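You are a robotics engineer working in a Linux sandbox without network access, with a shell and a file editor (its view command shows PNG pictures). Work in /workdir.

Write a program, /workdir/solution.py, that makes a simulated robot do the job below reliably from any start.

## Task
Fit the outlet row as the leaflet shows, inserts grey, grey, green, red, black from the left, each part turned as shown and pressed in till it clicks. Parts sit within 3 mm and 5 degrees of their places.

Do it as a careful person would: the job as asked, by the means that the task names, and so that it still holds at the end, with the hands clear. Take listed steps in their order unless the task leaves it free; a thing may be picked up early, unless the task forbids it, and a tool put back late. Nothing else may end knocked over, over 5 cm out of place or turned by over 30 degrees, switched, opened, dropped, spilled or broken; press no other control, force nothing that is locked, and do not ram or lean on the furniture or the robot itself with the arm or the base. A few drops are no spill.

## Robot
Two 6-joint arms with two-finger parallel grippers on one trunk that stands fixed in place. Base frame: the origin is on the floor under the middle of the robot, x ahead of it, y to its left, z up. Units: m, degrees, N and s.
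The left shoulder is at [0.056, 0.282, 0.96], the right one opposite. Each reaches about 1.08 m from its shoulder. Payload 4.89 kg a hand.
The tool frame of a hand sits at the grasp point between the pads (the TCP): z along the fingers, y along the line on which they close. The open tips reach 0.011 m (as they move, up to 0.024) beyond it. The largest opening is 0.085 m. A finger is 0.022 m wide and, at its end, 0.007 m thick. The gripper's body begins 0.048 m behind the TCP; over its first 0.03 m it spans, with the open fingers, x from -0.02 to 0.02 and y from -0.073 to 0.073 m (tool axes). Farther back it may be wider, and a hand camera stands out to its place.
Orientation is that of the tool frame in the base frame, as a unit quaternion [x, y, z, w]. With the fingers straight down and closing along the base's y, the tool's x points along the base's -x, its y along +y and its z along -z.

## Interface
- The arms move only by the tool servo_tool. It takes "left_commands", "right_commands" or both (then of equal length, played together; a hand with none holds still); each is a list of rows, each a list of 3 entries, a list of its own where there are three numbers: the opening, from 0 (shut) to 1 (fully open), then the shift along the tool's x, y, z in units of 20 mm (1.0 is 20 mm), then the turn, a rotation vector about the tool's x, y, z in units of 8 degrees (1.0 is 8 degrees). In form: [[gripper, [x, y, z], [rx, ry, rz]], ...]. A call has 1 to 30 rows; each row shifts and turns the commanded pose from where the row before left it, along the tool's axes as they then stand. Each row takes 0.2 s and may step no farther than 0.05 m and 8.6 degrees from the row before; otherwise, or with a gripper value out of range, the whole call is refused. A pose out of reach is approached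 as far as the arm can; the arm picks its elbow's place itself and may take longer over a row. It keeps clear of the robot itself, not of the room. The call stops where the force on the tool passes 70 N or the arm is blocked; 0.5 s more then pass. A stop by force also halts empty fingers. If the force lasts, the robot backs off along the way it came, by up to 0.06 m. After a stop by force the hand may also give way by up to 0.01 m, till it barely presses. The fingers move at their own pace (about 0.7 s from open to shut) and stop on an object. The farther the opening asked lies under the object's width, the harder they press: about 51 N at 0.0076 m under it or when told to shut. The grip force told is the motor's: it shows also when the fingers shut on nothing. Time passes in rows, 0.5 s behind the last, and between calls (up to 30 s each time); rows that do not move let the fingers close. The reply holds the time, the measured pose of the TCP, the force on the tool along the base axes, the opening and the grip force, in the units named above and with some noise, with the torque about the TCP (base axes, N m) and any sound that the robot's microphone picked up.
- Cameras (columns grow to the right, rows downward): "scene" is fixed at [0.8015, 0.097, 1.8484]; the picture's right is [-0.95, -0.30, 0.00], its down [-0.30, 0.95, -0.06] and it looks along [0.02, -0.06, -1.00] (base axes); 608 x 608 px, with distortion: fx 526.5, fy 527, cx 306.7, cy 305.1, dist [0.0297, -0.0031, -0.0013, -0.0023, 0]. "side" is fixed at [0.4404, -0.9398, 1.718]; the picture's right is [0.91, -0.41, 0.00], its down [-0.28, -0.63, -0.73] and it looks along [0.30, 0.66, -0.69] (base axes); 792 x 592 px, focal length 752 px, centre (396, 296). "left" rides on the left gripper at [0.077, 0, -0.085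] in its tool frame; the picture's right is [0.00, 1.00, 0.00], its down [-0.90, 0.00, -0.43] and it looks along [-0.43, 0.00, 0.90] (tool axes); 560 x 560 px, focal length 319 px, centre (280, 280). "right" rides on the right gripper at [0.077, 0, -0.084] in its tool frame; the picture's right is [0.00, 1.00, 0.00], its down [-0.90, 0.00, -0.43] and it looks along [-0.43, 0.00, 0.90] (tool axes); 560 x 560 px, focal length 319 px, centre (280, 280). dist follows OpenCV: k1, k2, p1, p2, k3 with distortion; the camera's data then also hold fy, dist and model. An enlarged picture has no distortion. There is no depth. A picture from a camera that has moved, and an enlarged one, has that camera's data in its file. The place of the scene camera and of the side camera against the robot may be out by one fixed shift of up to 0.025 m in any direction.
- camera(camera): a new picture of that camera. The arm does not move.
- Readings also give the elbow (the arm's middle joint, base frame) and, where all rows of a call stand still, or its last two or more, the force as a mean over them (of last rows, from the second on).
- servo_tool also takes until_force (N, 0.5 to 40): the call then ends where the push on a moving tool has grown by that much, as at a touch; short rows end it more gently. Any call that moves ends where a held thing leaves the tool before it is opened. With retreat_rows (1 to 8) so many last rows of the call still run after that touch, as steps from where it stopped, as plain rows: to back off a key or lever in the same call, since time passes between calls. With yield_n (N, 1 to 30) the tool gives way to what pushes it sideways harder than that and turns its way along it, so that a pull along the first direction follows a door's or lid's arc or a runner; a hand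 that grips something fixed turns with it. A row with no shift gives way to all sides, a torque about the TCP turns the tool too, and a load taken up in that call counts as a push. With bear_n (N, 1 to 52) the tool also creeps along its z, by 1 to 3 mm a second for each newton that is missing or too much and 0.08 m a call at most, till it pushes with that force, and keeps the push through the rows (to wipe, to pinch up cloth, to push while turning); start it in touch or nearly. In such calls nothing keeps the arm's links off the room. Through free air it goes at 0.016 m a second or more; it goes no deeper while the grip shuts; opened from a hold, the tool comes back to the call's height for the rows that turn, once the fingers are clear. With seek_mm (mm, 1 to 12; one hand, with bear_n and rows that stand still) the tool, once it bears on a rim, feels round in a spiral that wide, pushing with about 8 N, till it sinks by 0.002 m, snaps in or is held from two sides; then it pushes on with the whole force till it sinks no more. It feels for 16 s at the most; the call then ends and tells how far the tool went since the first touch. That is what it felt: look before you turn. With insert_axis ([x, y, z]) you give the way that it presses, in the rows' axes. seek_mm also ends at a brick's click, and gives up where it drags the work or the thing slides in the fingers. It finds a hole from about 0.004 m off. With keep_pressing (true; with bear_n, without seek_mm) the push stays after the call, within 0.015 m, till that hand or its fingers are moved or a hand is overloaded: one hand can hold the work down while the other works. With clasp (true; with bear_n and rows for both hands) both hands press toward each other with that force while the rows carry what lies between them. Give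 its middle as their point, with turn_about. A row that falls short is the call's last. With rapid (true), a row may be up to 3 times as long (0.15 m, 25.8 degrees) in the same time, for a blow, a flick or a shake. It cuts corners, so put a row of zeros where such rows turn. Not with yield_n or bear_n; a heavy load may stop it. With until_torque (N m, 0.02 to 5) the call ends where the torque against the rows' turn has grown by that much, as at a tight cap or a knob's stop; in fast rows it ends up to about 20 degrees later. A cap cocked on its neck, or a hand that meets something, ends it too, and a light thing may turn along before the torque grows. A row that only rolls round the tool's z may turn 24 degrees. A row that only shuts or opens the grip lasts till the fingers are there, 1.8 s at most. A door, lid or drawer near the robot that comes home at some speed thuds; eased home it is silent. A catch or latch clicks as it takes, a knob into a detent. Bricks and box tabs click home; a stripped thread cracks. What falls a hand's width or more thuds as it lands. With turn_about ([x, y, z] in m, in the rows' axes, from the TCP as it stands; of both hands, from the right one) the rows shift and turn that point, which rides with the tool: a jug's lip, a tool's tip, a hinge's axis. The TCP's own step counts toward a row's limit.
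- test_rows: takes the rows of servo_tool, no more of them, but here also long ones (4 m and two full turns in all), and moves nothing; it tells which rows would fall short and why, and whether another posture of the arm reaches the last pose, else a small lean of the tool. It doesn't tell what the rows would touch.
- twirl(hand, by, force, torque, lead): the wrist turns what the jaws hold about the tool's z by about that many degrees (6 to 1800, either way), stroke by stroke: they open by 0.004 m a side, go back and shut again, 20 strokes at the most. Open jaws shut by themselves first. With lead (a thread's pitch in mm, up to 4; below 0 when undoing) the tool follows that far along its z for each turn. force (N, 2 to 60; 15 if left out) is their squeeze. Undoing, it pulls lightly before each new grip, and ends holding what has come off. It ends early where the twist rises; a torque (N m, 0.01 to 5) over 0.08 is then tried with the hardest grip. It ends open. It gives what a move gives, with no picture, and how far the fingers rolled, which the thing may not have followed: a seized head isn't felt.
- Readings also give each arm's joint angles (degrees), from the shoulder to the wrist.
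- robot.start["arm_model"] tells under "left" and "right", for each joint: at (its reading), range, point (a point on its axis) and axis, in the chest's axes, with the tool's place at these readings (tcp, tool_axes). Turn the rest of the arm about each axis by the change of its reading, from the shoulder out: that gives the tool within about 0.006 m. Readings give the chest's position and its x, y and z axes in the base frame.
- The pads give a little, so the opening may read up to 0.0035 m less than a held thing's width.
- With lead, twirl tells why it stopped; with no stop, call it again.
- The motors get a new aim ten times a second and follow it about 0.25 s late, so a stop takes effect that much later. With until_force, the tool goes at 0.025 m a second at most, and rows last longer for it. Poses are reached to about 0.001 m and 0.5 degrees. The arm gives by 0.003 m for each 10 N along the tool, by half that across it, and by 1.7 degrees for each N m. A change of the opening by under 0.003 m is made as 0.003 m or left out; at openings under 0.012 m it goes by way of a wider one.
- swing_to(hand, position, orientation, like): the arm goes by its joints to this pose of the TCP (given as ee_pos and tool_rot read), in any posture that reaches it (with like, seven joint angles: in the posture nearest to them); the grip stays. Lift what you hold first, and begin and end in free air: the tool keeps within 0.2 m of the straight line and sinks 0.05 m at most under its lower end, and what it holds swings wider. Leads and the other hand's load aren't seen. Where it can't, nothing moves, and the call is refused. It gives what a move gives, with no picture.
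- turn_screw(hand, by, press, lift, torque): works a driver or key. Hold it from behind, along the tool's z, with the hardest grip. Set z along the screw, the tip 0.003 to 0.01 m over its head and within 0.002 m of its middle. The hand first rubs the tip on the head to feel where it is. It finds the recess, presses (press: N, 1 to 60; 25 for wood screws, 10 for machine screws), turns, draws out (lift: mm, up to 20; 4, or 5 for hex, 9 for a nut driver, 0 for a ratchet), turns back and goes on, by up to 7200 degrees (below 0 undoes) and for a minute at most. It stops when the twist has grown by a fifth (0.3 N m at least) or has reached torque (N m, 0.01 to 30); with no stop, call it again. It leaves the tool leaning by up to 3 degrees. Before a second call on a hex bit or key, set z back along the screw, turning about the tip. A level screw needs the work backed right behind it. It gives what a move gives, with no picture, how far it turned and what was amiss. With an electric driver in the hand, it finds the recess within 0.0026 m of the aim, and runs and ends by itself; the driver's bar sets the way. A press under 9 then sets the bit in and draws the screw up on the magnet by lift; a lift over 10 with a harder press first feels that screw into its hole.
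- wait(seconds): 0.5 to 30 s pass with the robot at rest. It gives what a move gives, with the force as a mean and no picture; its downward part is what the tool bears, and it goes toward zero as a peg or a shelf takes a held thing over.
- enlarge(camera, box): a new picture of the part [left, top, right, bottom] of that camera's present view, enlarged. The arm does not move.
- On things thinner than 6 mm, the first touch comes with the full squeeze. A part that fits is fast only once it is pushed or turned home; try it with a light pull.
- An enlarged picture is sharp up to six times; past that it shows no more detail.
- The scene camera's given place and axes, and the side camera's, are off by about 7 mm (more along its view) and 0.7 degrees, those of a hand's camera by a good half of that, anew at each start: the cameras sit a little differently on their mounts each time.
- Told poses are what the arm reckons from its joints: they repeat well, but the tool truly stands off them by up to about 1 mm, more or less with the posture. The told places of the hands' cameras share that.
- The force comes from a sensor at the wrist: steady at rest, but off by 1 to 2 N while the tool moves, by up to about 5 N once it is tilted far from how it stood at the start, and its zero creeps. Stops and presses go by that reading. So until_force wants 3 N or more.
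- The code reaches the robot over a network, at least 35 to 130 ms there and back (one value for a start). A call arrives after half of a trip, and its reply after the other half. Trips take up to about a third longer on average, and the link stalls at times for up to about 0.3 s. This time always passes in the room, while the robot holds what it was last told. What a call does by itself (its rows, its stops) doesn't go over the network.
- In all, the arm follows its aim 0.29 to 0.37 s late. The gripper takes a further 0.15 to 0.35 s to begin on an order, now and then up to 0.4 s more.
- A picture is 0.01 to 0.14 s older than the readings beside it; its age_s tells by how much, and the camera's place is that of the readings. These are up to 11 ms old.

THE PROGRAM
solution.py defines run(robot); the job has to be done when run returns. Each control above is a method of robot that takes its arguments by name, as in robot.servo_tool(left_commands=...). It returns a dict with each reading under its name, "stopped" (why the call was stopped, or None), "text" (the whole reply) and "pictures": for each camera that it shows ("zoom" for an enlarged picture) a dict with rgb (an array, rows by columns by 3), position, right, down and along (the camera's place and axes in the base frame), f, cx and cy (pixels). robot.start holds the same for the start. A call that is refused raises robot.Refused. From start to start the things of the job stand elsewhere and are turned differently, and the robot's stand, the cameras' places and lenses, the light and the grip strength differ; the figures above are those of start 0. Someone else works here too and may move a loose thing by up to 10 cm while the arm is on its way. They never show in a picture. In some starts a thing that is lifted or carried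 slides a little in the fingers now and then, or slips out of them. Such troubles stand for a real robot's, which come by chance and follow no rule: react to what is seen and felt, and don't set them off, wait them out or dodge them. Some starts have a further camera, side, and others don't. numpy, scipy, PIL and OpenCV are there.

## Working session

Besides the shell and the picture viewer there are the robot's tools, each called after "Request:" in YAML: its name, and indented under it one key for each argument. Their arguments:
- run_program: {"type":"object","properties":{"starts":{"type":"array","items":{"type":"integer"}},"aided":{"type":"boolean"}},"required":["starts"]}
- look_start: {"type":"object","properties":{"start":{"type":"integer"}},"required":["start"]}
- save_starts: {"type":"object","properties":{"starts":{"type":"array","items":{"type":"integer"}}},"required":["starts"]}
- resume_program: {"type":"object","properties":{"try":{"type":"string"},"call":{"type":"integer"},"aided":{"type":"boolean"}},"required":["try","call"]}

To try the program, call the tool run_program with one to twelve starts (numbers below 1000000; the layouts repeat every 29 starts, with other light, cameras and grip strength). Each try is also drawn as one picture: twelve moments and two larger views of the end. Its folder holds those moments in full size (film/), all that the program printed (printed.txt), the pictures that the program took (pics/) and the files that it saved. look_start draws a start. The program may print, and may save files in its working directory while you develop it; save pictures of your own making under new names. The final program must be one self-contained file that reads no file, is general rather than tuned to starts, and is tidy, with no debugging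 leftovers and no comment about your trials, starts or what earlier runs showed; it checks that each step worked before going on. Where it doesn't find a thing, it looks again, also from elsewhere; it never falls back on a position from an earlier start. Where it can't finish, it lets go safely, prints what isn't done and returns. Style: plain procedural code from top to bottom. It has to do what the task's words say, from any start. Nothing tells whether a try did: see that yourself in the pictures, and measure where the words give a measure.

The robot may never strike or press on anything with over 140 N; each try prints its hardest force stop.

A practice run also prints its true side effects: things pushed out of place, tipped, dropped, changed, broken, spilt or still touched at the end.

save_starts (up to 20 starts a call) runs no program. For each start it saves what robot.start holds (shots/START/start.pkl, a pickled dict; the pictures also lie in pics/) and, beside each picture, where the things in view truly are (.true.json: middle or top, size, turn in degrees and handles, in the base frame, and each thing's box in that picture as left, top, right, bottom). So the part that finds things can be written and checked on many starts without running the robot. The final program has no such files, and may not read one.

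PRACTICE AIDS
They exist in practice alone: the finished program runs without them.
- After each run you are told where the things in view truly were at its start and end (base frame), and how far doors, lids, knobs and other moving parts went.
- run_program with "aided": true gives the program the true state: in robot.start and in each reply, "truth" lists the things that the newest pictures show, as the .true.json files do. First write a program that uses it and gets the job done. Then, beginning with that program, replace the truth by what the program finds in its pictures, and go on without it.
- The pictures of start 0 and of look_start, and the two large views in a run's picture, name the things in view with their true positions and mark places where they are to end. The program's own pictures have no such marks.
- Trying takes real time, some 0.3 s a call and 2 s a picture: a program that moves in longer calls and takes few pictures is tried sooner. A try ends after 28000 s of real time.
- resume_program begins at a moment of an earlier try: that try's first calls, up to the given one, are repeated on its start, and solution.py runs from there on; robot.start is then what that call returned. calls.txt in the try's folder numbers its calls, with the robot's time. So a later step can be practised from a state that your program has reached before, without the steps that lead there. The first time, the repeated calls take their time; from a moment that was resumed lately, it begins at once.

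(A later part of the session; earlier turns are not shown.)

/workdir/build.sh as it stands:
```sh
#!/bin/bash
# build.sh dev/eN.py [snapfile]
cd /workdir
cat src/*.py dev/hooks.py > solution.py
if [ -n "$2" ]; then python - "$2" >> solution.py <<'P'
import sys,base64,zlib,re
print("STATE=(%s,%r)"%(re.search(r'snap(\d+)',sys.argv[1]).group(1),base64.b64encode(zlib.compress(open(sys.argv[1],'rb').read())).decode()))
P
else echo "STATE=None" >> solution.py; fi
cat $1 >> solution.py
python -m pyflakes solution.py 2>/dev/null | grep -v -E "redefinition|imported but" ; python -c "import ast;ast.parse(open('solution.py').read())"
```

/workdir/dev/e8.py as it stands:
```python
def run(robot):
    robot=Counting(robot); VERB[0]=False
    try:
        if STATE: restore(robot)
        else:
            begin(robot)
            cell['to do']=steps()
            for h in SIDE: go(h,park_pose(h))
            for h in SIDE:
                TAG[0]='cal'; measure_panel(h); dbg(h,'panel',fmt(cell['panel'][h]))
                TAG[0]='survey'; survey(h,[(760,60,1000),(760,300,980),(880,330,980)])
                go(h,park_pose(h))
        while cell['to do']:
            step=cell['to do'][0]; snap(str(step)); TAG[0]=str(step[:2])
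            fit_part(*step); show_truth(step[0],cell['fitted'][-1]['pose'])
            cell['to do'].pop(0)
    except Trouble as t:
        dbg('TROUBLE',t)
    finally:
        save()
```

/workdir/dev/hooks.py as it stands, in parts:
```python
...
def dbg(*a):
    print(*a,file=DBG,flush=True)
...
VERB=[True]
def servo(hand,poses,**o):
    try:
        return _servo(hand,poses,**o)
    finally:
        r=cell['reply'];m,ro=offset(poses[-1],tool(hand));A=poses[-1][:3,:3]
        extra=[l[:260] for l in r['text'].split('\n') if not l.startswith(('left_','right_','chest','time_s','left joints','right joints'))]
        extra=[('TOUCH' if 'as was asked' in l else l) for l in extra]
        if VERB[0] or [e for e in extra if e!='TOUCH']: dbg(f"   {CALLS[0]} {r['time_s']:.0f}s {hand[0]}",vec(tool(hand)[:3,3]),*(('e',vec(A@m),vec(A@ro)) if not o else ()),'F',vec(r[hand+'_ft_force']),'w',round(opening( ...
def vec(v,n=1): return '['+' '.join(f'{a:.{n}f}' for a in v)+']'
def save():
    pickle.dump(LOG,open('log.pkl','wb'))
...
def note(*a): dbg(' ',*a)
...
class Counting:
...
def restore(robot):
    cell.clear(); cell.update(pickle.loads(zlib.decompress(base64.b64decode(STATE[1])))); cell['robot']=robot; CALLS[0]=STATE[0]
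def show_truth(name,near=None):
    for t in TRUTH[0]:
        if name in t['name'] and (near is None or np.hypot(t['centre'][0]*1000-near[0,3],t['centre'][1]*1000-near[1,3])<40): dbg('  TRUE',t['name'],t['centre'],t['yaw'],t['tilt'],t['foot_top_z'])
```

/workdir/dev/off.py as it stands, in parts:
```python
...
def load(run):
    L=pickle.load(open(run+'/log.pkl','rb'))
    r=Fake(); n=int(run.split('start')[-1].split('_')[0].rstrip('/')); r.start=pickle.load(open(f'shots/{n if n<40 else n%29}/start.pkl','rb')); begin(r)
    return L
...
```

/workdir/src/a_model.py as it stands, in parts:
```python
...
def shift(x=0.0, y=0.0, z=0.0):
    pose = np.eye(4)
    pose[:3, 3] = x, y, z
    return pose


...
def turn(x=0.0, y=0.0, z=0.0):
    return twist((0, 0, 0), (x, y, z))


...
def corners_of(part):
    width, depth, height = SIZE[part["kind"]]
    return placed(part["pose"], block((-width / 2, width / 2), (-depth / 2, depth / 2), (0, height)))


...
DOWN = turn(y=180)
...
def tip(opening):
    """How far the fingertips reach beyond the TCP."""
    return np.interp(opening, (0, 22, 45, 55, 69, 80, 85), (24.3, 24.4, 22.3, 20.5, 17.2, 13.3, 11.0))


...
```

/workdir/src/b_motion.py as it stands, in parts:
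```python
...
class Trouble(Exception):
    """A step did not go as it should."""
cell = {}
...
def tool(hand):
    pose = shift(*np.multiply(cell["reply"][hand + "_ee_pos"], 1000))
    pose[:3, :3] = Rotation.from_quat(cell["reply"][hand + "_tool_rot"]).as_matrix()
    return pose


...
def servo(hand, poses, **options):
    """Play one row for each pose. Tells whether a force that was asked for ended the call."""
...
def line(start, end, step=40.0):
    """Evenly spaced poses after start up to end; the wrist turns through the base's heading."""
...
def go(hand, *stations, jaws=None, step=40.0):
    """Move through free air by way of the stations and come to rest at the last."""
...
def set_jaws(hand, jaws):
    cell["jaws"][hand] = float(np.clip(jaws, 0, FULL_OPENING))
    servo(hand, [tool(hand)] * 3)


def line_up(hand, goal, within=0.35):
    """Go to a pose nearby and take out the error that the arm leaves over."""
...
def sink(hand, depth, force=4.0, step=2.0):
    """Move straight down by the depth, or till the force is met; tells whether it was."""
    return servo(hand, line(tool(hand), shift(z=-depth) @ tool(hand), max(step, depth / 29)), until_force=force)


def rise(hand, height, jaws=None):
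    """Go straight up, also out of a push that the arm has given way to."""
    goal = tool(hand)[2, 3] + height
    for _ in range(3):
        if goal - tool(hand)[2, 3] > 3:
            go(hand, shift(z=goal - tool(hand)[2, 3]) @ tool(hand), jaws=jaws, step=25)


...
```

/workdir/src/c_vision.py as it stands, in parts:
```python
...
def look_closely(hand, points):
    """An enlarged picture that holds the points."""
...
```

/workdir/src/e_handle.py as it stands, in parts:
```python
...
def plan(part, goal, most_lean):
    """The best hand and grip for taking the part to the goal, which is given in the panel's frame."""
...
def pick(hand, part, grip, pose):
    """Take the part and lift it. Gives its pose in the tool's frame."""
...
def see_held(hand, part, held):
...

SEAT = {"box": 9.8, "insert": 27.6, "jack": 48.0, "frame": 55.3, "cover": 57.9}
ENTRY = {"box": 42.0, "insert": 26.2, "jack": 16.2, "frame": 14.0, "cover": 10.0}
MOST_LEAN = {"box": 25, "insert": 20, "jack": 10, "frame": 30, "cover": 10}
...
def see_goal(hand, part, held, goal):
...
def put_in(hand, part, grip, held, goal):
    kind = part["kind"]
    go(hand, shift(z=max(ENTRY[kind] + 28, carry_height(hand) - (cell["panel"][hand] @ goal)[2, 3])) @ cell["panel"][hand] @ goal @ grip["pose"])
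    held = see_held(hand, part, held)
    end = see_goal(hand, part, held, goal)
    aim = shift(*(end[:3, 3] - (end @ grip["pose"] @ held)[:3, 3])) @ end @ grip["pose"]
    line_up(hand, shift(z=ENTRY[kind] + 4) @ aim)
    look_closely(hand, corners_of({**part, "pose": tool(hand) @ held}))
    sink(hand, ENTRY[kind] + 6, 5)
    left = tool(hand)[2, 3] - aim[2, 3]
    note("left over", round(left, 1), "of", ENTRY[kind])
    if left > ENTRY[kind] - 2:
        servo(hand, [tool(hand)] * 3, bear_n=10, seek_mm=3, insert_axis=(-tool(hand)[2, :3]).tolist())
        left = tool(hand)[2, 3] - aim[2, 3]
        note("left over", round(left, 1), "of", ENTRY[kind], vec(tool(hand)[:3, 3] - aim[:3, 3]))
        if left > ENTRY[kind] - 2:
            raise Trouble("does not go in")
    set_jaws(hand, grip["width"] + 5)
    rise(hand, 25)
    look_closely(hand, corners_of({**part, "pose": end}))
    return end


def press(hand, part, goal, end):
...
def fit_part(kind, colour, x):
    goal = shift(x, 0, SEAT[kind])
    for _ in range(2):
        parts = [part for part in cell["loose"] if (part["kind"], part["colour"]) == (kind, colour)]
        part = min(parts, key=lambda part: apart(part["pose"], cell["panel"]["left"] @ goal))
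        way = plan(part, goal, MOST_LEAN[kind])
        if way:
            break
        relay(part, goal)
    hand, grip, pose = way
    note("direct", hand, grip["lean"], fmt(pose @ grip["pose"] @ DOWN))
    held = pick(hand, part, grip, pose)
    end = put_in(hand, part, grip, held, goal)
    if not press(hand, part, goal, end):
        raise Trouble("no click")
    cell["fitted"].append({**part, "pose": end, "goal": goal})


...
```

View /tmp/m.png

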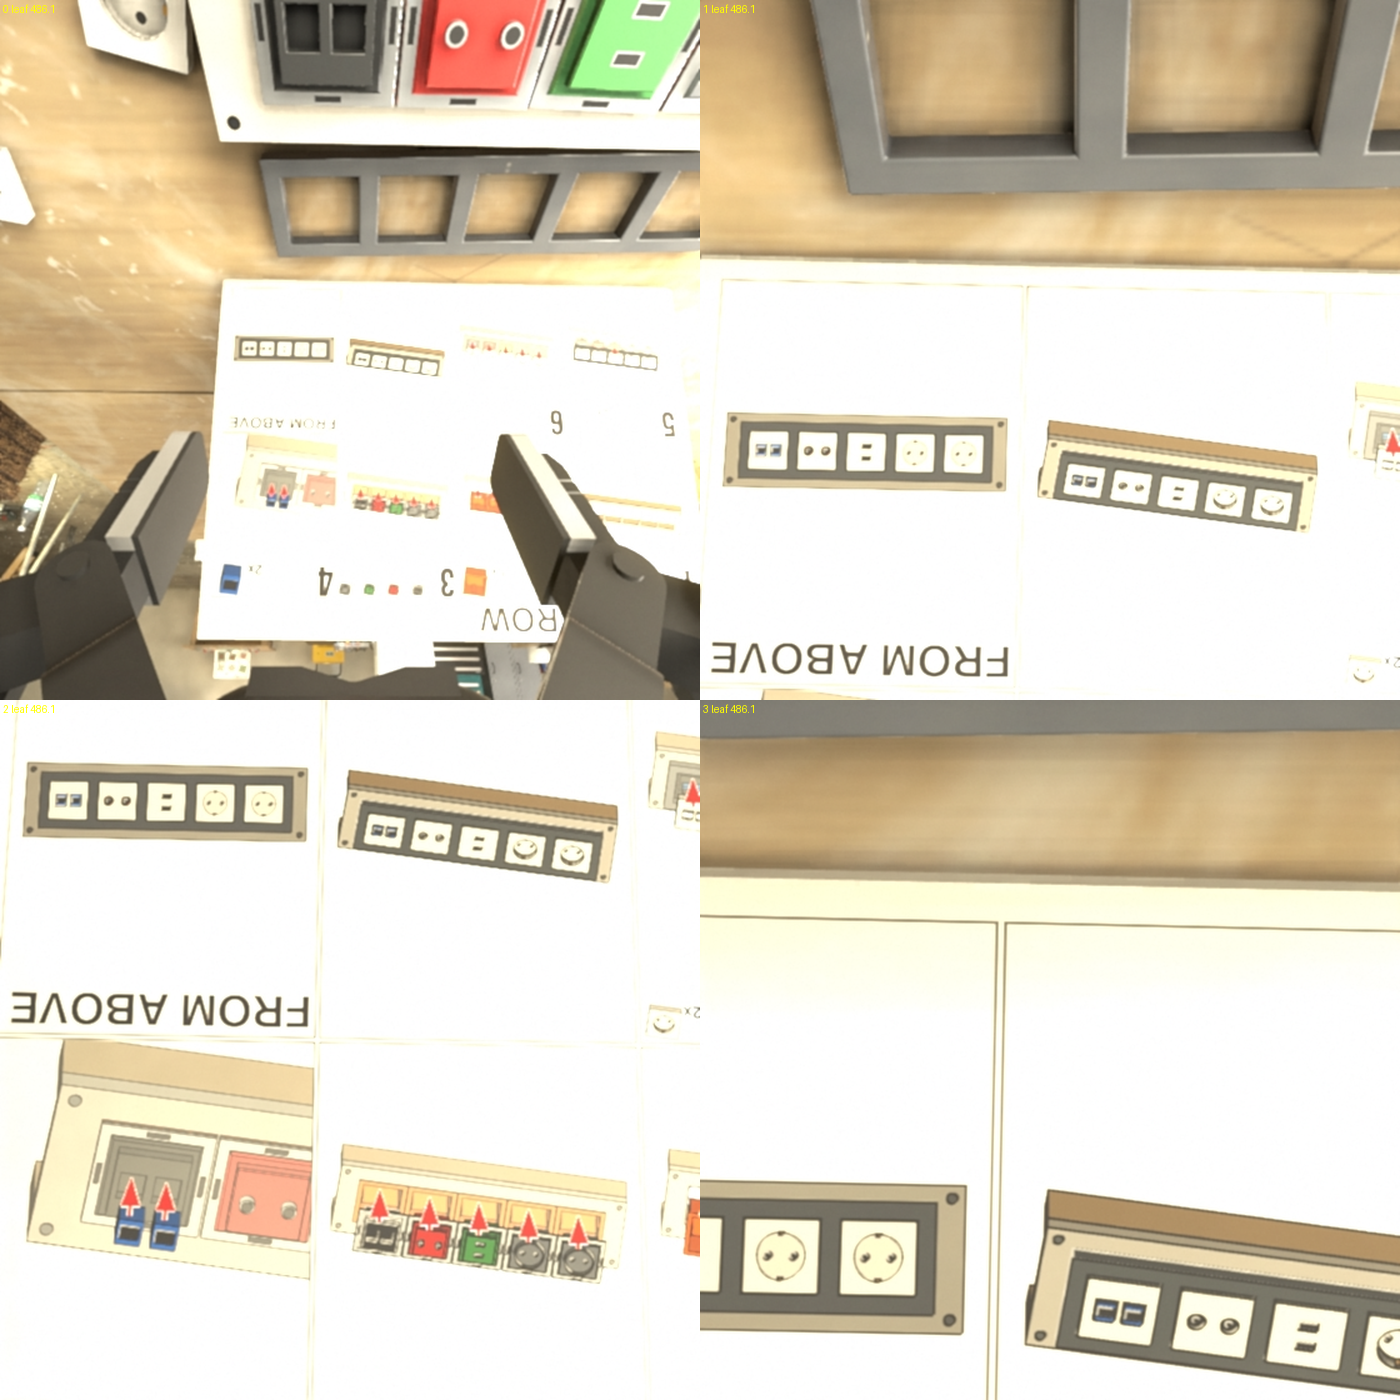

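```bash
cd /workdir && python - <<'E'
h=open('dev/hooks.py').read()
h=h.replace("""        extra=[('TOUCH' if 'as was asked' in l else l) for l in extra]
""","""        extra=[('TOUCH' if 'as was asked' in l and 'heard' not in l else l) for l in extra]
        if ('snap' in r['text'] or 'heard' in r['text']) and not any('heard' in e for e in extra): dbg('RAW',[l for l in r['text'].split('\\n') if 'snap' in l or 'heard' in l])
""")
open('dev/hooks.py','w').write(h)
s=open('src/e_handle.py').read()
s=s.replace('"jack": 48.0,','"jack": 58.2,').replace('"jack": 16.2, "frame": 14.0','"jack": 6.2, "frame": 14.0').replace('"insert": 27.6,','"insert": 27.9,').replace('"frame": 55.3, "cover": 57.9','"frame": 55.6, "cover": 58.2')
s=s.replace('''    sink(hand, ENTRY[kind] + 6, 5)
''','''    sink(hand, ENTRY[kind] + 6, 5)
    note(cell["reply"]["text"][-300:].replace("\\n", "|") if kind == "jack" else "")
''')
s=s.replace('''        raise Trouble("no click")''','''        note("no click")''')
open('src/e_handle.py','w').write(s)
E
./build.sh dev/e8.py runs/014_start1/snap342.pkl
```

```text
(no output)
```

Request:
resume_program:
  try: "014_start1"
  call: 342
  aided: true

```text
start 1: the program ran to its end; ended at 854 s after 239 calls; force stops 0; side effects: none; picture: runs/016_start1/film.png
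truly, at the start (base frame, m): flush box middle [0.925, 0.272, 0.762], turned -86.0 degrees; flush box middle [0.678, 0.101, 0.762], turned -95.0 degrees; flush box middle [0.701, 0.003, 0.762], turned -97.0 degrees; flush box middle [0.688, -0.114, 0.762], turned -96.0 degrees; flush box middle [0.948, -0.258, 0.762], turned -70.0 degrees; power insert middle [0.723, 0.255, 0.758], turned -27.0 degrees; power insert middle [0.863, 0.371, 0.758], turned -98.0 degrees; charger insert middle [0.825, 0.28, 0.758], turned -94.0 degrees; aerial insert middle [0.966, 0.4, 0.761], turned 27.0 degrees; data insert middle [0.707, 0.422, 0.758], turned -87.0 degrees; network jack middle [0.671, -0.185, 0.748], turned -104.0 degrees; network jack middle [0.732, -0.22, 0.748], turned -108.0 degrees; five-way frame middle [0.939, -0.009, 0.746], turned -88.0 degrees; power cover middle [0.696, -0.416, 0.747], turned -83.0 degrees; power cover middle [0.82, -0.248, 0.747], turned -14.0 degrees; charger cover middle [0.722, -0.282, 0.747], turned -87.0 degrees
truly, at the end (base frame, m): flush box middle [0.82, 0.142, 0.772], turned -90.0 degrees; flush box middle [0.82, 0.071, 0.772], turned -90.0 degrees; flush box middle [0.82, -0.071, 0.772], turned -90.0 degrees; flush box middle [0.82, -0.142, 0.772], turned -90.0 degrees; power insert middle [0.82, 0.142, 0.786], turned -91.0 degrees; power insert middle [0.82, 0.071, 0.786], turned -91.0 degrees; charger insert middle [0.82, 0.0, 0.786], turned -92.0 degrees; aerial insert middle [0.82, -0.071, 0.789], turned -90.0 degrees; data insert middle [0.82, -0.142, 0.786], turned -90.0 degrees; network jack middle [0.82, -0.153, 0.807], turned -90.0 degrees; network jack middle [0.82, -0.132, 0.807], turned -91.0 degrees;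 five-way frame middle [0.82, 0.0, 0.804], turned -90.0 degrees; power cover middle [0.82, 0.071, 0.805], turned -89.0 degrees; power cover middle [0.82, 0.142, 0.805], turned -91.0 degrees; charger cover middle [0.82, 0.0, 0.805], turned -89.0 degrees; aerial cover middle [0.82, -0.071, 0.805], turned -90.0 degrees
```

```bash
cd /workdir && cat runs/016_start1/dbg.txt | cut -c1-450
```

```text
SNAP 342 ('jack', None, 131.5)
  direct right 0 [731.6 -219.9 773.7] yaw -17.9
  inspect right jack None [732.1 -219.9 739.6] yaw -107.8 [1.] [0.42]
  line 0 [0.5 0.3 -0.2] [0.1 -0.1 -0.2]
  gripped 14.7 19.6 [0.3 0.3 -0.3]
  held [0.31 -0.01 -0.27] 0.54 free [0.3 0.1 -0.0 0.2 -0.0 -0.3] 0.71
  goal [0.23 0.06 -0.14] 0.72 level [0.23 0.04 0.06] 0.72
  line 0 [0.0 0.1 0.4] [0.0 0.0 0.1]
  ight_gripper_force: 19.8|right_joint angles: [11.3, 52.6, 0.0, 59.1, 111.7, 90.0, 11.8]|right_elbow: [0.39, -0.3472, 1.2179]|right joints allow a turn about the tool's z of: [160.0, -180.0]|chest position: [-0.0, -0.0001, 0.9603]|chest axes: [[1.0, 0.0, 0.0001], [0.0, 1.0, 0.0], [-0.0001, 0.0, 1.0]]
  left over 0.1 of 6.2
  line 0 [-0.1 -0.5 0.3] [-0.0 0.0 -0.2]
  press right 0 [0.2 0.1 0.0 -0.1 -0.1 -0.2] after 0.2 NO CLICK
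  no click
  TRUE network jack [0.82, -0.132, 0.807] -91.0 0 [0.799, 0.815]
SNAP 371 ('jack', None, 152.5)
  direct right 0 [670.3 -184.6 774.3] yaw -14.4
  inspect right jack None [670.7 -185.2 740.2] yaw -104.3 [0.83] [0.42]
  line 0 [0.4 0.0 -0.7] [0.1 -0.1 0.1]
  gripped 14.7 19.6 [-0.3 -0.3 -1.1]
  held [0.44 -0.72 -0.39] 0.54 free [0.5 0.3 -1.2 0.3 -0.4 -0.5] 0.54
  goal [0.16 -0.08 -0.13] 0.71 level [0.16 -0.04 -0.05] 0.69
  line 0 [-0.0 -0.1 0.4] [-0.3 -0.2 -0.1]
  t the tool's z of: [160.0, -180.0]|chest position: [-0.0001, 0.0002, 0.96]|chest axes: [[1.0, 0.0, 0.0], [0.0, 1.0, 0.0], [0.0, 0.0, 1.0]]|stopped in row 5 (right hand): the force on the tool changed by as much as was asked; the commanded pose now lies on the row's line, as far along as the tool got
  left over 7.5 of 6.2
   384 545s r [818.8 -153.3 833.2] F [0.8 -1.1 2.2] w 14.7 20 ('bear_n', 10) ('seek_mm', 3) ('insert_axis', [0.0039879322051525135, -0.006007897865736284, 0.9999740004419927]) the right tool went since the first touch: [-0.0015, -0.0007, -0.0046] stopped in row 3 (right hand): it sank and bears again, or is held from two sides; the commanded pose is now the measured one
  left over 2.4 of 6.2 [-1.5 -0.6 2.4]
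  line 0 [0.2 -0.3 -0.6] [-0.0 0.0 -0.0]
  press right 0 [0.3 0.2 0.1 0.0 0.0 0.0] after 0.4 NO CLICK
  no click
  TRUE network jack [0.82, -0.153, 0.807] -90.0 0 [0.799, 0.815]
  TRUE network jack [0.82, -0.132, 0.807] -90.0 0 [0.799, 0.815]
SNAP 401 ('frame', None, 0.0)
  direct right 15 [933.7 -44.7 770.5] yaw 1.8 tilt [-14.8 -0.4]
  inspect right frame None [939.1 -8.8 739.6] yaw -88.2 [0.92] []
  line 0 [-0.5 -0.4 0.2] [-0.0 0.2 -0.2]
  gripped 14.4 20.2 [0.9 -0.5 -0.8]
  held [-0.84 -0.94 -0.28] 0.76 free [-0.7 -1.4 0.3 -0.4 0.2 -0.1] 0.74
  goal [-0.35 -0.65 0.13] 0.6 level [-0.35 -0.88 0.35] 0.61
  line 1 [-0.0 -0.2 -0.2] [0.1 -0.4 -0.1]
  
  left over 3.7 of 14.0
  line 0 [0.1 -0.1 0.7] [0.1 0.2 0.2]
   424 600s r [820.9 -0.1 825.3] F [-8.5 -3.0 40.8] w 68.8 18 ('bear_n', 45) heard: snap
   425 602s r [821.0 -0.1 827.2] e [0.1 -0.0 -4.1] [0.6 -0.0 0.1] F [-0.7 0.0 4.9] w 63.7 1 stopped in row 2 (right hand): the held thing left the tool; the commanded pose is now the measured one
   426 603s r [820.9 0.0 829.1] e [-0.1 0.1 -2.2] [-0.0 -0.1 -0.0] F [0.1 0.0 0.5] w 63.2 0 heard: pop
  press right 0 [2.0 1.5 1.7 1.6 -0.7] after 2.0 click
  TRUE five-way frame [0.82, 0.0, 0.804] -90.0 0 [0.797, 0.81]
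SNAP 429 ('cover', 'grey', -142.0)
  direct right 10 [818.5 -251.1 766.5] yaw 75.8 tilt [-2.4 -9.6]
  inspect right cover grey [820.2 -248.0 739.5] yaw -14.3 [1.   0.92] [1.38]
  line 0 [0.1 -0.4 0.3] [0.2 -0.0 0.0]
  gripped 54.7 21.1 [0.2 -0.3 -0.9]
  held [0.40 -0.41 -0.33] 0.9 free [0.4 0.2 -0.5 0.4 0.2 -0.1] 0.9
  goal [0.35 -0.55 0.03] 0.81 level [0.27 -0.97 0.76] 0.93
  line 4 [0.2 -0.6 0.2] [0.2 0.2 0.2]
  
  left over 11.7 of 10.0
   447 640s r [816.1 141.0 831.8] F [0.3 1.0 0.7] w 55.2 21 ('bear_n', 10) ('seek_mm', 3) ('insert_axis', [0.16946123185033743, 0.00330644346171821, 0.9855313076363432]) right hand out of reach, approached as far as the arm can: row 3 (row 3: joint 3 at its end (1 is at the shoulder); short by 0.0 m and 0.0 degrees) the right tool went since the first touch: [-0.001, -0.0002, -0.0038] stopped in row 3 (right hand): it sank and bears again, or is 
  left over 7.8 of 10.0 [-1.0 -0.6 7.8]
  line 0 [0.2 0.2 0.0] [-0.2 -0.2 0.3]
   455 658s l [821.0 143.2 824.1] F [-4.2 2.4 14.4] w 0.0 41 ('bear_n', 15) heard: snap
  press left 0 [-10.4 -11.9] after -11.8 click
  TRUE power cover [0.82, 0.142, 0.805] -91.0 0 [0.799, 0.812]
SNAP 460 ('cover', 'grey', -71.0)
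  direct right 0 [695.3 -415.9 766.9] yaw 6.4
  inspect right cover grey [695.5 -416.5 739.7] yaw -83.6 [1.   0.79] [1.29]
  line 0 [-0.4 -0.7 -0.8] [-0.1 -0.0 0.4]
  gripped 55.2 19.3 [-0.3 -0.6 1.4]
  held [0.36 -0.48 0.10] 0.91 free [0.4 0.1 -0.9 0.3 -0.1 0.2] 0.92
  goal [0.48 -0.22 0.01] 0.94 level [-0.54 -1.58 3.67] 0.86
  line 4 [-0.1 -0.6 -0.3] [-0.1 -0.2 -0.2]
  
  left over 6.6 of 10.0
  line 0 [0.4 0.2 1.2] [0.1 0.1 -0.1]
   486 708s l [820.8 71.8 824.3] F [-1.5 0.4 13.2] w 0.0 41 ('bear_n', 15) heard: snap
  press left 0 [-10.5 -11.7] after -11.5 click
  TRUE power cover [0.82, 0.071, 0.805] -89.0 0 [0.799, 0.812]
SNAP 491 ('cover', 'green', 0.0)
  direct right 0 [722.2 -282.5 767.0] yaw 2.8
  inspect right cover green [721.8 -282.8 739.7] yaw -87.2 [1. 1.] [1.]
  line 2 [0.4 -0.1 0.4] [-0.2 0.2 0.0]
  gripped 54.7 20.1 [1.0 0.1 0.6]
  held [0.33 -0.17 -0.05] 0.86 free [0.3 -0.0 -0.2 0.2 -0.2 -0.1] 0.82
  goal [0.95 0.11 0.00] 0.58 level [-0.08 -1.14 3.51] 0.87
  line 4 [-0.2 -0.3 0.3] [0.0 0.1 -0.1]
  
  left over 12.0 of 10.0
   512 750s r [820.2 -0.8 830.1] F [0.3 0.1 1.2] w 54.7 20 ('bear_n', 10) ('seek_mm', 3) ('insert_axis', [-0.0, -0.0, 1.0]) the right tool went since the first touch: [-0.0017, -0.0001, -0.0071] stopped in row 3 (right hand): it sank and bears again, or is held from two sides; the commanded pose is now the measured one
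  left over 4.3 of 10.0 [-1.4 0.3 4.3]
  line 0 [-0.1 0.4 -0.7] [-0.1 0.2 0.1]
   520 761s r [820.4 -0.1 835.6] F [-5.1 -2.4 25.1] w 0.0 41 ('bear_n', 25) heard: snap
  press right 0 [1.5 1.2 0.2] after 0.4 click
  TRUE charger cover [0.82, 0.0, 0.805] -89.0 0 [0.799, 0.812]
SNAP 526 ('cover', 'red', 71.0)
  direct right 0 [924.3 -407.7 766.9] yaw -12.4
  inspect right cover red [924.9 -407.2 739.6] yaw -102.4 [1. 1.] [1.]
  line 0 [-0.5 0.4 0.1] [0.3 0.2 0.1]
  gripped 55.2 19.5 [-0.3 0.3 0.1]
  held [0.40 -0.90 -0.50] 0.86 free [0.3 -0.1 -1.0 0.6 0.3 -0.2] 0.86
  goal [0.44 -0.51 -0.30] 0.85 level [-0.38 -1.70 3.16] 0.88
  line 0 [0.0 0.3 -0.9] [-0.1 0.1 -0.2]
  
  left over 5.0 of 10.0
  line 0 [-0.4 0.0 0.3] [0.2 -0.2 0.2]
   545 796s r [819.8 -71.5 835.7] F [-2.4 -1.0 13.4] w 0.0 41 ('bear_n', 15) heard: snap
  press right 0 [1.6 0.3] after 0.3 click
SNAP 550 ('cover', 'black', 142.0)
  direct right 0 [823.7 -418.7 766.9] yaw 63.7
  inspect right cover black [824.1 -419.1 739.5] yaw -26.3 [1.   0.81] [1.]
  line 0 [-0.3 0.2 -0.1] [0.1 0.3 -0.1]
  gripped 54.7 20.0 [-0.3 0.0 0.1]
  held [0.03 0.25 -0.08] 0.81 free [0.0 0.5 -0.3 0.5 0.1 -0.0] 0.81
  goal [-0.05 0.11 -0.12] 0.88 level [-0.72 -0.98 3.02] 0.93
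  line 1 [0.2 0.2 -0.1] [-0.1 0.0 -0.0]
  
  left over 11.8 of 10.0
   564 833s r [817.7 -141.9 830.3] F [0.0 0.4 1.6] w 54.7 20 ('bear_n', 10) ('seek_mm', 3) ('insert_axis', [0.001993978066241272, -0.0020059779342427243, 0.9999960000439999]) the right tool went since the first touch: [-0.0024, 0.0, -0.0063] stopped in row 3 (right hand): it sank and bears again, or is held from two sides; the commanded pose is now the measured one
  left over 5.2 of 10.0 [-1.8 0.4 5.2]
  line 0 [0.2 -0.3 -0.2] [-0.1 -0.1 0.1]
  press right 0 [3.0 2.7 2.5 2.3 2.2 2.1] after 2.9 NO CLICK
  no click
```

```bash
cd /workdir && cat > dev/e9.py <<'E'
def run(robot):
    robot=Counting(robot); VERB[0]=True
    restore(robot); h='right'
    try:
        end=cell['fitted'][-1]['pose']
        G=shift(z=10.7)@turn(z=90)@DOWN@shift(z=-tip(15))
        VERB[0]=False
        go(h,shift(z=20)@end@G,jaws=23); line_up(h,shift(z=12)@end@G); sink(h,12,6); set_jaws(h,10.5)
        VERB[0]=True
        servo(h,line(tool(h),shift(z=14)@tool(h),1),until_force=4); show_truth('jack')
        look_closely(h,corners_of(dict(kind='jack',pose=end))); show_truth('jack')
        if tool(h)[2,3]<(end@G)[2,3]+8: return
        for dx,yaw in ((21,0),(0,180),(21,180)):
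            VERB[0]=False
            rise(h,10)
            e=end@shift(dx)
            if yaw:
                if dx==0:
                    pass
                a=e@G@turn(z=0)
                a=shift(*a[:3,3])@turn(z=-165)@DOWN
                continue
            else: a=e@G
            line_up(h,shift(z=9)@a); VERB[0]=True
            sink(h,12,5); dbg('left',tool(h)[2,3]-a[2,3])
            if tool(h)[2,3]-a[2,3]>4: servo(h,[tool(h)]*3,bear_n=10,seek_mm=3)
            set_jaws(h,22); VERB[0]=False; rise(h,20); set_jaws(h,0); VERB[0]=True
            sink(h,25,4,1)
            for f in (15,30,52): servo(h,[tool(h)]*4,bear_n=f)
            VERB[0]=False; rise(h,20); look_closely(h,corners_of(dict(kind='jack',pose=e))); show_truth('jack')
    finally: save()
E
./build.sh dev/e9.py runs/016_start1/snap371.pkl; sed -n '1p;29,30p' runs/016_start1/calls.txt
```

```text
1 2.1 s servo_tool
29 34.3 s enlarge
30 34.4 s enlarge
```

Request:
resume_program:
  try: "016_start1"
  call: 371
  aided: true

```text
start 1: the program ran to its end; ended at 564 s after 28 calls; force stops 0; side effects: none; picture: runs/017_start1/film.png
truly, at the start (base frame, m): flush box middle [0.925, 0.272, 0.762], turned -86.0 degrees; flush box middle [0.678, 0.101, 0.762], turned -95.0 degrees; flush box middle [0.701, 0.003, 0.762], turned -97.0 degrees; flush box middle [0.688, -0.114, 0.762], turned -96.0 degrees; flush box middle [0.948, -0.258, 0.762], turned -70.0 degrees; power insert middle [0.723, 0.255, 0.758], turned -27.0 degrees; power insert middle [0.863, 0.371, 0.758], turned -98.0 degrees; charger insert middle [0.825, 0.28, 0.758], turned -94.0 degrees; aerial insert middle [0.966, 0.4, 0.761], turned 27.0 degrees; data insert middle [0.707, 0.422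, 0.758], turned -87.0 degrees; network jack middle [0.671, -0.185, 0.748], turned -104.0 degrees; network jack middle [0.732, -0.22, 0.748], turned -108.0 degrees; five-way frame middle [0.939, -0.009, 0.746], turned -88.0 degrees; power cover middle [0.696, -0.416, 0.747], turned -83.0 degrees; power cover middle [0.82, -0.248, 0.747], turned -14.0 degrees; charger cover middle [0.722, -0.282, 0.747], turned -87.0 degrees
truly, at the end (base frame, m): flush box middle [0.82, 0.142, 0.772], turned -90.0 degrees; flush box middle [0.82, 0.071, 0.772], turned -90.0 degrees; flush box middle [0.82, 0.0, 0.772], turned -90.0 degrees; flush box middle [0.82, -0.071, 0.772], turned -90.0 degrees; flush box middle [0.82, -0.142, 0.772], turned -90.0 degrees; power insert middle [0.82, 0.142, 0.786], turned -91.0 degrees; power insert middle [0.82, 0.071, 0.786], turned -91.0 degrees; charger insert middle [0.82, 0.0, 0.786], turned -92.0 degrees; aerial insert middle [0.82, -0.071, 0.789], turned -90.0 degrees; data insert middle [0.82, -0.142, 0.786], turned -90.0 degrees; network jack middle [0.671, -0.185, 0.748], turned -104.0 degrees; network jack middle [0.82, -0.153, 0.807], turned -90.0 degrees; five-way frame middle [0.939, -0.009, 0.746], turned -88.0 degrees; power cover middle [0.696, -0.416, 0.747], turned -83.0 degrees; power cover middle [0.82, -0.248, 0.747], turned -14.0 degrees; charger cover middle [0.722, -0.282, 0.747], turned -87.0 degrees
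```

```bash
cd /workdir && cat runs/017_start1/dbg.txt | cut -c1-350
```

```text
  line 0 [-0.2 0.1 0.0] [-0.2 -0.1 -0.4]
   376 529s r [819.9 -132.3 846.7] F [0.1 0.2 -0.1] w 15.2 20 ('until_force', 4)
  TRUE network jack [0.671, -0.185, 0.748] -104.0 0 [0.74, 0.756]
  TRUE network jack [0.82, -0.132, 0.82] -90.0 1 [0.812, 0.829]
  TRUE network jack [0.671, -0.185, 0.748] -104.0 0 [0.74, 0.756]
  TRUE network jack [0.82, -0.132, 0.82] -90.0 1 [0.812, 0.829]
  line 4 [-0.6 0.1 -0.2] [0.0 0.2 0.1]
   385 538s r [819.9 -153.1 838.7] F [0.5 0.2 0.5] w 14.7 20 ('until_force', 5) TOUCH
left 5.805256669896494
   386 546s r [819.7 -153.4 837.5] F [0.9 0.8 1.1] w 14.7 20 ('bear_n', 10) ('seek_mm', 3) the right tool went since the first touch: [-0.0004, -0.0003, -0.0012] stopped in row 3 (right hand): it sank and bears again, or is held from two sides; the commanded pose is now the measured one
   387 547s r [819.7 -153.3 837.5] e [0.0 0.1 -0.0] [-0.0 0.0 0.0] F [0.2 0.1 0.3] w 22.1 0
   390 554s r [819.9 -153.2 842.9] F [0.2 0.0 0.7] w 0.0 39 ('until_force', 4) TOUCH
   391 556s r [819.9 -153.1 842.6] F [-3.6 -0.4 14.6] w 0.0 41 ('bear_n', 15)
   392 557s r [819.9 -153.0 838.3] F [-5.8 -1.4 28.3] w 0.0 41 ('bear_n', 30) heard: snap
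   393 558s r [819.9 -153.0 838.1] F [-12.5 -3.2 52.4] w 0.0 41 ('bear_n', 52)
  TRUE network jack [0.671, -0.185, 0.748] -104.0 0 [0.74, 0.756]
  TRUE network jack [0.82, -0.153, 0.807] -90.0 0 [0.798, 0.815]
```

```bash
cd /workdir && cat > dev/e10.py <<'E'
def one(part,x,stop):
    goal=shift(x,0,SEAT['jack'])
    hand,grip,pose=plan(part,goal,10); h=hand
    held=pick(hand,part,grip,pose)
    go(hand, shift(z=34) @ cell["panel"][hand] @ goal @ grip["pose"])
    held = see_held(hand, part, held)
    end = see_goal(hand, part, held, goal)
    aim = shift(*(end[:3, 3] - (end @ grip["pose"] @ held)[:3, 3])) @ end @ grip["pose"]
    line_up(hand, shift(z=9) @ aim); VERB[0]=True
    sink(h,tool(h)[2,3]-aim[2,3]-stop,5,1); dbg('left',tool(h)[2,3]-aim[2,3])
    if tool(h)[2,3]-aim[2,3]>5.2: servo(h,[tool(h)]*3,bear_n=8,seek_mm=3); dbg('left',tool(h)[2,3]-aim[2,3])
    VERB[0]=False
    set_jaws(h,22); rise(h,20); look_closely(h,corners_of(dict(kind='jack',pose=end))); show_truth('jack',end)
    press(hand,part,goal,end); show_truth('jack',end)
    cell["fitted"].append({**part, "pose": end, "goal": goal})
def run(robot):
    robot=Counting(robot); VERB[0]=False
    restore(robot)
    try:
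        j0,j1=sorted([p for p in cell['loose'] if p['kind']=='jack'],key=lambda p:p['pose'][0,3])
        for p,x,stop in PLAN(j0,j1): one(p,x,stop)
    finally: save()
PLAN=lambda j0,j1:[(j1,131.5,3.5),(j0,152.5,3.5)]
E
./build.sh dev/e10.py runs/016_start1/snap342.pkl
```

```text
(no output)
```

Request:
resume_program:
  try: "016_start1"
  call: 342
  aided: true

```text
start 1: the program ran to its end; ended at 564 s after 62 calls; force stops 0; side effects: none; picture: runs/018_start1/film.png
truly, at the start (base frame, m): flush box middle [0.925, 0.272, 0.762], turned -86.0 degrees; flush box middle [0.678, 0.101, 0.762], turned -95.0 degrees; flush box middle [0.701, 0.003, 0.762], turned -97.0 degrees; flush box middle [0.688, -0.114, 0.762], turned -96.0 degrees; flush box middle [0.948, -0.258, 0.762], turned -70.0 degrees; power insert middle [0.723, 0.255, 0.758], turned -27.0 degrees; power insert middle [0.863, 0.371, 0.758], turned -98.0 degrees; charger insert middle [0.825, 0.28, 0.758], turned -94.0 degrees; aerial insert middle [0.966, 0.4, 0.761], turned 27.0 degrees; data insert middle [0.707, 0.422, 0.758], turned -87.0 degrees; network jack middle [0.671, -0.185, 0.748], turned -104.0 degrees; network jack middle [0.732, -0.22, 0.748], turned -108.0 degrees; five-way frame middle [0.939, -0.009, 0.746], turned -88.0 degrees; power cover middle [0.696, -0.416, 0.747], turned -83.0 degrees; power cover middle [0.82, -0.248, 0.747], turned -14.0 degrees; charger cover middle [0.722, -0.282, 0.747], turned -87.0 degrees
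truly, at the end (base frame, m): flush box middle [0.82, 0.142, 0.772], turned -90.0 degrees; flush box middle [0.82, 0.071, 0.772], turned -90.0 degrees; flush box middle [0.82, 0.0, 0.772], turned -90.0 degrees; flush box middle [0.82, -0.071, 0.772], turned -90.0 degrees; flush box middle [0.82, -0.142, 0.772], turned -90.0 degrees; power insert middle [0.82, 0.142, 0.786], turned -91.0 degrees; power insert middle [0.82, 0.071, 0.786], turned -91.0 degrees; charger insert middle [0.82, 0.0, 0.786], turned -92.0 degrees; aerial insert middle [0.82, -0.071, 0.789], turned -90.0 degrees; data insert middle [0.82, -0.142, 0.786], turned -90.0 degrees; network jack middle [0.82, -0.153, 0.807], turned -90.0 degrees; network jack middle [0.82, -0.132, 0.807], turned -90.0 degrees; five-way frame middle [0.939, -0.009, 0.746], turned -88.0 degrees; power cover middle [0.696, -0.416, 0.747], turned -83.0 degrees; power cover middle [0.82, -0.248, 0.747], turned -14.0 degrees; charger cover middle [0.722, -0.282, 0.747], turned -87.0 degrees
```

```bash
cd /workdir && cat runs/018_start1/dbg.txt | cut -c1-300;  sed -i 's/^PLAN=.*/PLAN=lambda j0,j1:[(j1,152.5,-2),(j0,131.5,-2)]/' dev/e10.py; ./build.sh dev/e10.py runs/016_start1/snap342.pkl
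```

```text
  inspect right jack None [732.1 -219.9 739.6] yaw -107.8 [1.] [0.42]
  line 0 [0.6 0.2 0.2] [0.1 -0.1 -0.2]
  gripped 14.7 19.6 [0.1 -0.1 -0.2]
  held [0.39 -0.10 -0.46] 0.54 free [0.4 0.2 -0.3 0.5 -0.0 -0.4] 0.54
  goal [0.30 0.11 -0.17] 0.72 level [0.29 0.09 0.07] 0.72
  line 0 [-0.1 -0.3 -0.2] [0.0 0.1 -0.1]
   353 499s r [820.3 -132.2 835.2] F [-0.1 0.3 0.5] w 14.7 20 ('until_force', 5)
left 3.4905447579241127
  TRUE network jack [0.82, -0.132, 0.807] -90.0 0 [0.799, 0.815]
  line 0 [-0.3 0.3 0.1] [0.0 0.1 -0.0]
  press right 0 [0.3 0.1 0.0 -0.1 -0.1 -0.2] after 0.3 NO CLICK
  TRUE network jack [0.82, -0.132, 0.807] -90.0 0 [0.799, 0.815]
  inspect right jack None [670.9 -185.4 740.2] yaw -104.4 [0.75] [0.42]
  line 1 [-0.2 0.5 0.0] [0.3 -0.0 -0.2]
  gripped 15.2 19.2 [-0.0 0.3 0.3]
  held [0.20 0.43 -0.58] 1.0 free [0.2 0.8 -0.3 0.5 0.0 -0.6] 1.0
  goal [0.19 0.26 -0.12] 0.77 level [0.22 0.13 0.35] 0.76
  line 4 [-0.5 0.1 -0.3] [0.1 0.2 -0.0]
   387 542s r [819.5 -153.0 837.4] F [0.5 -0.5 1.2] w 15.2 20 ('until_force', 5) TOUCH
left 5.073536968976441
  TRUE network jack [0.82, -0.153, 0.807] -90.0 0 [0.799, 0.815]
  TRUE network jack [0.82, -0.132, 0.807] -90.0 0 [0.799, 0.815]
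  line 0 [0.1 0.4 -0.5] [-0.0 -0.5 0.1]
  press right 0 [0.4 0.2 0.1 0.0 0.0 -0.1] after 0.4 NO CLICK
  TRUE network jack [0.82, -0.153, 0.807] -90.0 0 [0.799, 0.815]
  TRUE network jack [0.82, -0.132, 0.807] -90.0 0 [0.799, 0.815]
```

Request:
resume_program:
  try: "016_start1"
  call: 342
  aided: true

```text
start 1: the program ran to its end; ended at 579 s after 57 calls; force stops 0; side effects: none; picture: runs/019_start1/film.png
truly, at the start (base frame, m): flush box middle [0.925, 0.272, 0.762], turned -86.0 degrees; flush box middle [0.678, 0.101, 0.762], turned -95.0 degrees; flush box middle [0.701, 0.003, 0.762], turned -97.0 degrees; flush box middle [0.688, -0.114, 0.762], turned -96.0 degrees; flush box middle [0.948, -0.258, 0.762], turned -70.0 degrees; power insert middle [0.723, 0.255, 0.758], turned -27.0 degrees; power insert middle [0.863, 0.371, 0.758], turned -98.0 degrees; charger insert middle [0.825, 0.28, 0.758], turned -94.0 degrees; aerial insert middle [0.966, 0.4, 0.761], turned 27.0 degrees; data insert middle [0.707, 0.422, 0.758], turned -87.0 degrees; network jack middle [0.671, -0.185, 0.748], turned -104.0 degrees; network jack middle [0.732, -0.22, 0.748], turned -108.0 degrees; five-way frame middle [0.939, -0.009, 0.746], turned -88.0 degrees; power cover middle [0.696, -0.416, 0.747], turned -83.0 degrees; power cover middle [0.82, -0.248, 0.747], turned -14.0 degrees; charger cover middle [0.722, -0.282, 0.747], turned -87.0 degrees
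truly, at the end (base frame, m): flush box middle [0.82, 0.142, 0.772], turned -90.0 degrees; flush box middle [0.82, 0.071, 0.772], turned -90.0 degrees; flush box middle [0.82, 0.0, 0.772], turned -90.0 degrees; flush box middle [0.82, -0.071, 0.772], turned -90.0 degrees; flush box middle [0.82, -0.142, 0.772], turned -90.0 degrees; power insert middle [0.82, 0.142, 0.786], turned -91.0 degrees; power insert middle [0.82, 0.071, 0.786], turned -91.0 degrees; charger insert middle [0.82, 0.0, 0.786], turned -92.0 degrees; aerial insert middle [0.82, -0.071, 0.789], turned -90.0 degrees; data insert middle [0.82, -0.142, 0.786], turned -90.0 degrees; network jack middle [0.82, -0.132, 0.807], turned -90.0 degrees; network jack middle [0.82, -0.153, 0.807], turned -90.0 degrees; five-way frame middle [0.939, -0.009, 0.746], turned -88.0 degrees; power cover middle [0.696, -0.416, 0.747], turned -83.0 degrees; power cover middle [0.82, -0.248, 0.747], turned -14.0 degrees; charger cover middle [0.722, -0.282, 0.747], turned -87.0 degrees
```

```bash
cd /workdir && cat runs/019_start1/dbg.txt | cut -c1-300
```

```text
  inspect right jack None [732.3 -219.9 739.6] yaw -107.8 [1.] [0.42]
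  line 0 [0.5 0.2 -0.2] [0.1 -0.0 -0.2]
  gripped 14.7 19.6 [0.2 0.3 -0.5]
  held [0.24 -0.35 -0.40] 0.71 free [0.2 -0.1 -0.2 0.2 0.2 -0.3] 0.71
  goal [0.19 0.01 -0.12] 0.7 level [0.19 0.01 -0.01] 0.7
  line 2 [-0.1 -0.2 0.4] [-0.0 0.1 0.2]
   355 501s r [820.5 -152.8 837.3] F [0.5 0.5 0.3] w 14.7 19 ('until_force', 5) TOUCH
left 5.918361085607671
   356 508s r [820.2 -153.2 836.0] F [0.7 0.7 0.3] w 14.7 20 ('bear_n', 8) ('seek_mm', 3) the right tool went since the first touch: [-0.0004, -0.0004, -0.0011] stopped in row 3 (right hand): it sank and bears again, or is held from two sides; the commanded pose is now the measured one
left 4.618361085607603
  TRUE network jack [0.82, -0.153, 0.811] -90.0 1 [0.803, 0.82]
  line 0 [-0.1 0.2 -0.5] [-0.2 -0.2 -0.1]
   364 518s r [819.9 -152.8 838.4] F [-2.9 0.2 19.5] w 0.0 41 ('bear_n', 25) heard: snap
  press right 0 [4.6 4.3 0.1] after 0.3 click
  TRUE network jack [0.82, -0.153, 0.807] -90.0 0 [0.798, 0.815]
  inspect right jack None [670.8 -185.5 740.2] yaw -104.3 [0.75] [0.42]
  line 0 [-0.3 -0.1 -0.3] [-0.0 -0.1 0.3]
  gripped 15.2 20.1 [-0.3 0.3 -0.4]
  held [-0.11 -0.36 -0.38] 1.0 free [-0.1 0.4 -0.8 0.5 -0.1 -0.4] 1.0
  goal [-0.10 0.13 -0.18] 0.88 level [-0.08 -0.03 0.40] 0.78
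  line 3 [-0.3 -0.2 0.2] [-0.2 -0.3 -0.2]
   384 544s r [819.7 -132.0 838.3] F [-0.2 0.1 1.2] w 14.7 20 ('until_force', 5) TOUCH
left 6.753266053235734
   385 561s r [818.8 -131.0 837.3] F [-0.7 0.5 0.0] w 14.7 20 ('bear_n', 8) ('seek_mm', 3) the right tool went since the first touch: [-0.0009, 0.001, -0.0008] stopped in row 3 (right hand): it sank and bears again, or is held from two sides; the commanded pose is now the measured one
left 5.753266053235734
  TRUE network jack [0.82, -0.132, 0.812] -90.0 3 [0.803, 0.82]
  TRUE network jack [0.82, -0.153, 0.807] -90.0 0 [0.798, 0.815]
  line 0 [0.3 -0.1 -0.1] [-0.1 0.1 -0.2]
   393 572s r [820.4 -132.6 838.3] F [-3.5 -3.0 24.6] w 0.0 41 ('bear_n', 25) heard: snap
  press right 0 [5.2 3.4 0.0] after 0.4 click
  TRUE network jack [0.82, -0.132, 0.807] -90.0 0 [0.798, 0.815]
  TRUE network jack [0.82, -0.153, 0.807] -90.0 0 [0.798, 0.815]
```

```bash
cd /workdir && sed -i 's/^PLAN=.*/PLAN=lambda j0,j1:[(j0,152.5,3)]/' dev/e10.py; ./build.sh dev/e10.py runs/016_start1/snap342.pkl; python - <<'E'
import json
for n in range(29):
    T=json.load(open(f'/workdir/shots/{n}/pics/000_scene.true.json'))['things']
    print(n,[ (round(t['centre'][0]*1000),round(t['centre'][1]*1000),int(t['yaw'])) for t in T if 'jack' in t['name']],end='; ')
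E
```

```text
0 [(727, -173, -61), (712, -225, -85)]; 1 [(671, -185, -104), (732, -220, -108)]; 2 [(811, -240, -112), (707, -164, -99)]; 3 [(826, -95, -99), (769, -288, -75)]; 4 [(711, -178, -93), (743, -251, -104)]; 5 [(792, -228, -71), (816, -150, -85)]; 6 [(821, -82, -95), (688, -217, -59)]; 7 [(729, -187, -98), (658, -205, -64)]; 8 [(714, -180, -61), (647, -159, -99)]; 9 [(712, -177, -61), (727, -245, -74)]; 10 [(647, -184, -82), (699, -203, -102)]; 11 [(842, -238, -115), (649, -233, -109)]; 12 [(686, -175, -101), (721, -185, -102)]; 13 [(720, -148, -99), (701, -204, -58)]; 14 [(676, -171, -98), (714, -228, -57)]; 15 [(666, -196, -96), (720, -231, -92)]; 16 [(823, -228, -120), (720, -225, -112)]; 17 [(773, -252, -85), (666, -173, -68)]; 18 [(701, -178, -96), (649, -184, -94)]; 19 [(677, -192, -90), (715, -210, -91)]; 20 [(751, -234, -93), (833, -221, -82)]; 21 [(754, -241, -100), (764, -278, -121)]; 22 [(732, -171, -57), (700, -220, -101)]; 23 [(824, -133, -87), (707, -193, -80)]; 24 [(813, -132, -94), (708, -233, -72)]; 25 [(650, -163, -73), (714, -170, -71)]; 26 [(767, -237, -87), (711, -187, -61)]; 27 [(735, -122, -87), (641, -180, -88)]; 28 [(726, -191, -71), (647, -245, -73)]; 
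```

Request:
resume_program:
  try: "016_start1"
  call: 342

```text
start 1: the program ran to its end; ended at 530 s after 34 calls; force stops 0; side effects: none; picture: runs/020_start1/film.png
truly, at the start (base frame, m): flush box middle [0.925, 0.272, 0.762], turned -86.0 degrees; flush box middle [0.678, 0.101, 0.762], turned -95.0 degrees; flush box middle [0.701, 0.003, 0.762], turned -97.0 degrees; flush box middle [0.688, -0.114, 0.762], turned -96.0 degrees; flush box middle [0.948, -0.258, 0.762], turned -70.0 degrees; power insert middle [0.723, 0.255, 0.758], turned -27.0 degrees; power insert middle [0.863, 0.371, 0.758], turned -98.0 degrees; charger insert middle [0.825, 0.28, 0.758], turned -94.0 degrees; aerial insert middle [0.966, 0.4, 0.761], turned 27.0 degrees; data insert middle [0.707, 0.422, 0.758], turned -87.0 degrees; network jack middle [0.671, -0.185, 0.748], turned -104.0 degrees; network jack middle [0.732, -0.22, 0.748], turned -108.0 degrees; five-way frame middle [0.939, -0.009, 0.746], turned -88.0 degrees; power cover middle [0.696, -0.416, 0.747], turned -83.0 degrees; power cover middle [0.82, -0.248, 0.747], turned -14.0 degrees; charger cover middle [0.722, -0.282, 0.747], turned -87.0 degrees
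truly, at the end (base frame, m): flush box middle [0.82, 0.142, 0.772], turned -90.0 degrees; flush box middle [0.82, 0.071, 0.772], turned -90.0 degrees; flush box middle [0.82, 0.0, 0.772], turned -90.0 degrees; flush box middle [0.82, -0.071, 0.772], turned -90.0 degrees; flush box middle [0.82, -0.142, 0.772], turned -90.0 degrees; power insert middle [0.82, 0.142, 0.786], turned -91.0 degrees; power insert middle [0.82, 0.071, 0.786], turned -91.0 degrees; charger insert middle [0.82, 0.0, 0.786], turned -92.0 degrees; aerial insert middle [0.82, -0.071, 0.789], turned -90.0 degrees; data insert middle [0.82, -0.142, 0.786], turned -90.0 degrees; network jack middle [0.82, -0.153, 0.807], turned -90.0 degrees; network jack middle [0.732, -0.22, 0.748], turned -108.0 degrees; five-way frame middle [0.939, -0.009, 0.746], turned -88.0 degrees; power cover middle [0.696, -0.416, 0.747], turned -83.0 degrees; power cover middle [0.82, -0.248, 0.747], turned -14.0 degrees; charger cover middle [0.722, -0.282, 0.747], turned -87.0 degrees
```

```bash
cd /workdir && grep -E "left|press" runs/020_start1/dbg.txt | cut -c1-200;  sed -i 's/^PLAN=.*/PLAN=lambda j0,j1:[(j0,131.5,3),(j1,152.5,3)]/' dev/e10.py; ./build.sh dev/e10.py runs/016_start1/snap342.pkl
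```

```text
left 5.25309939504109
left 0.6530993950410675
  press right 0 [0.5 0.4 0.3 -0.1 -0.1 -0.2] after 0.2 NO CLICK
```

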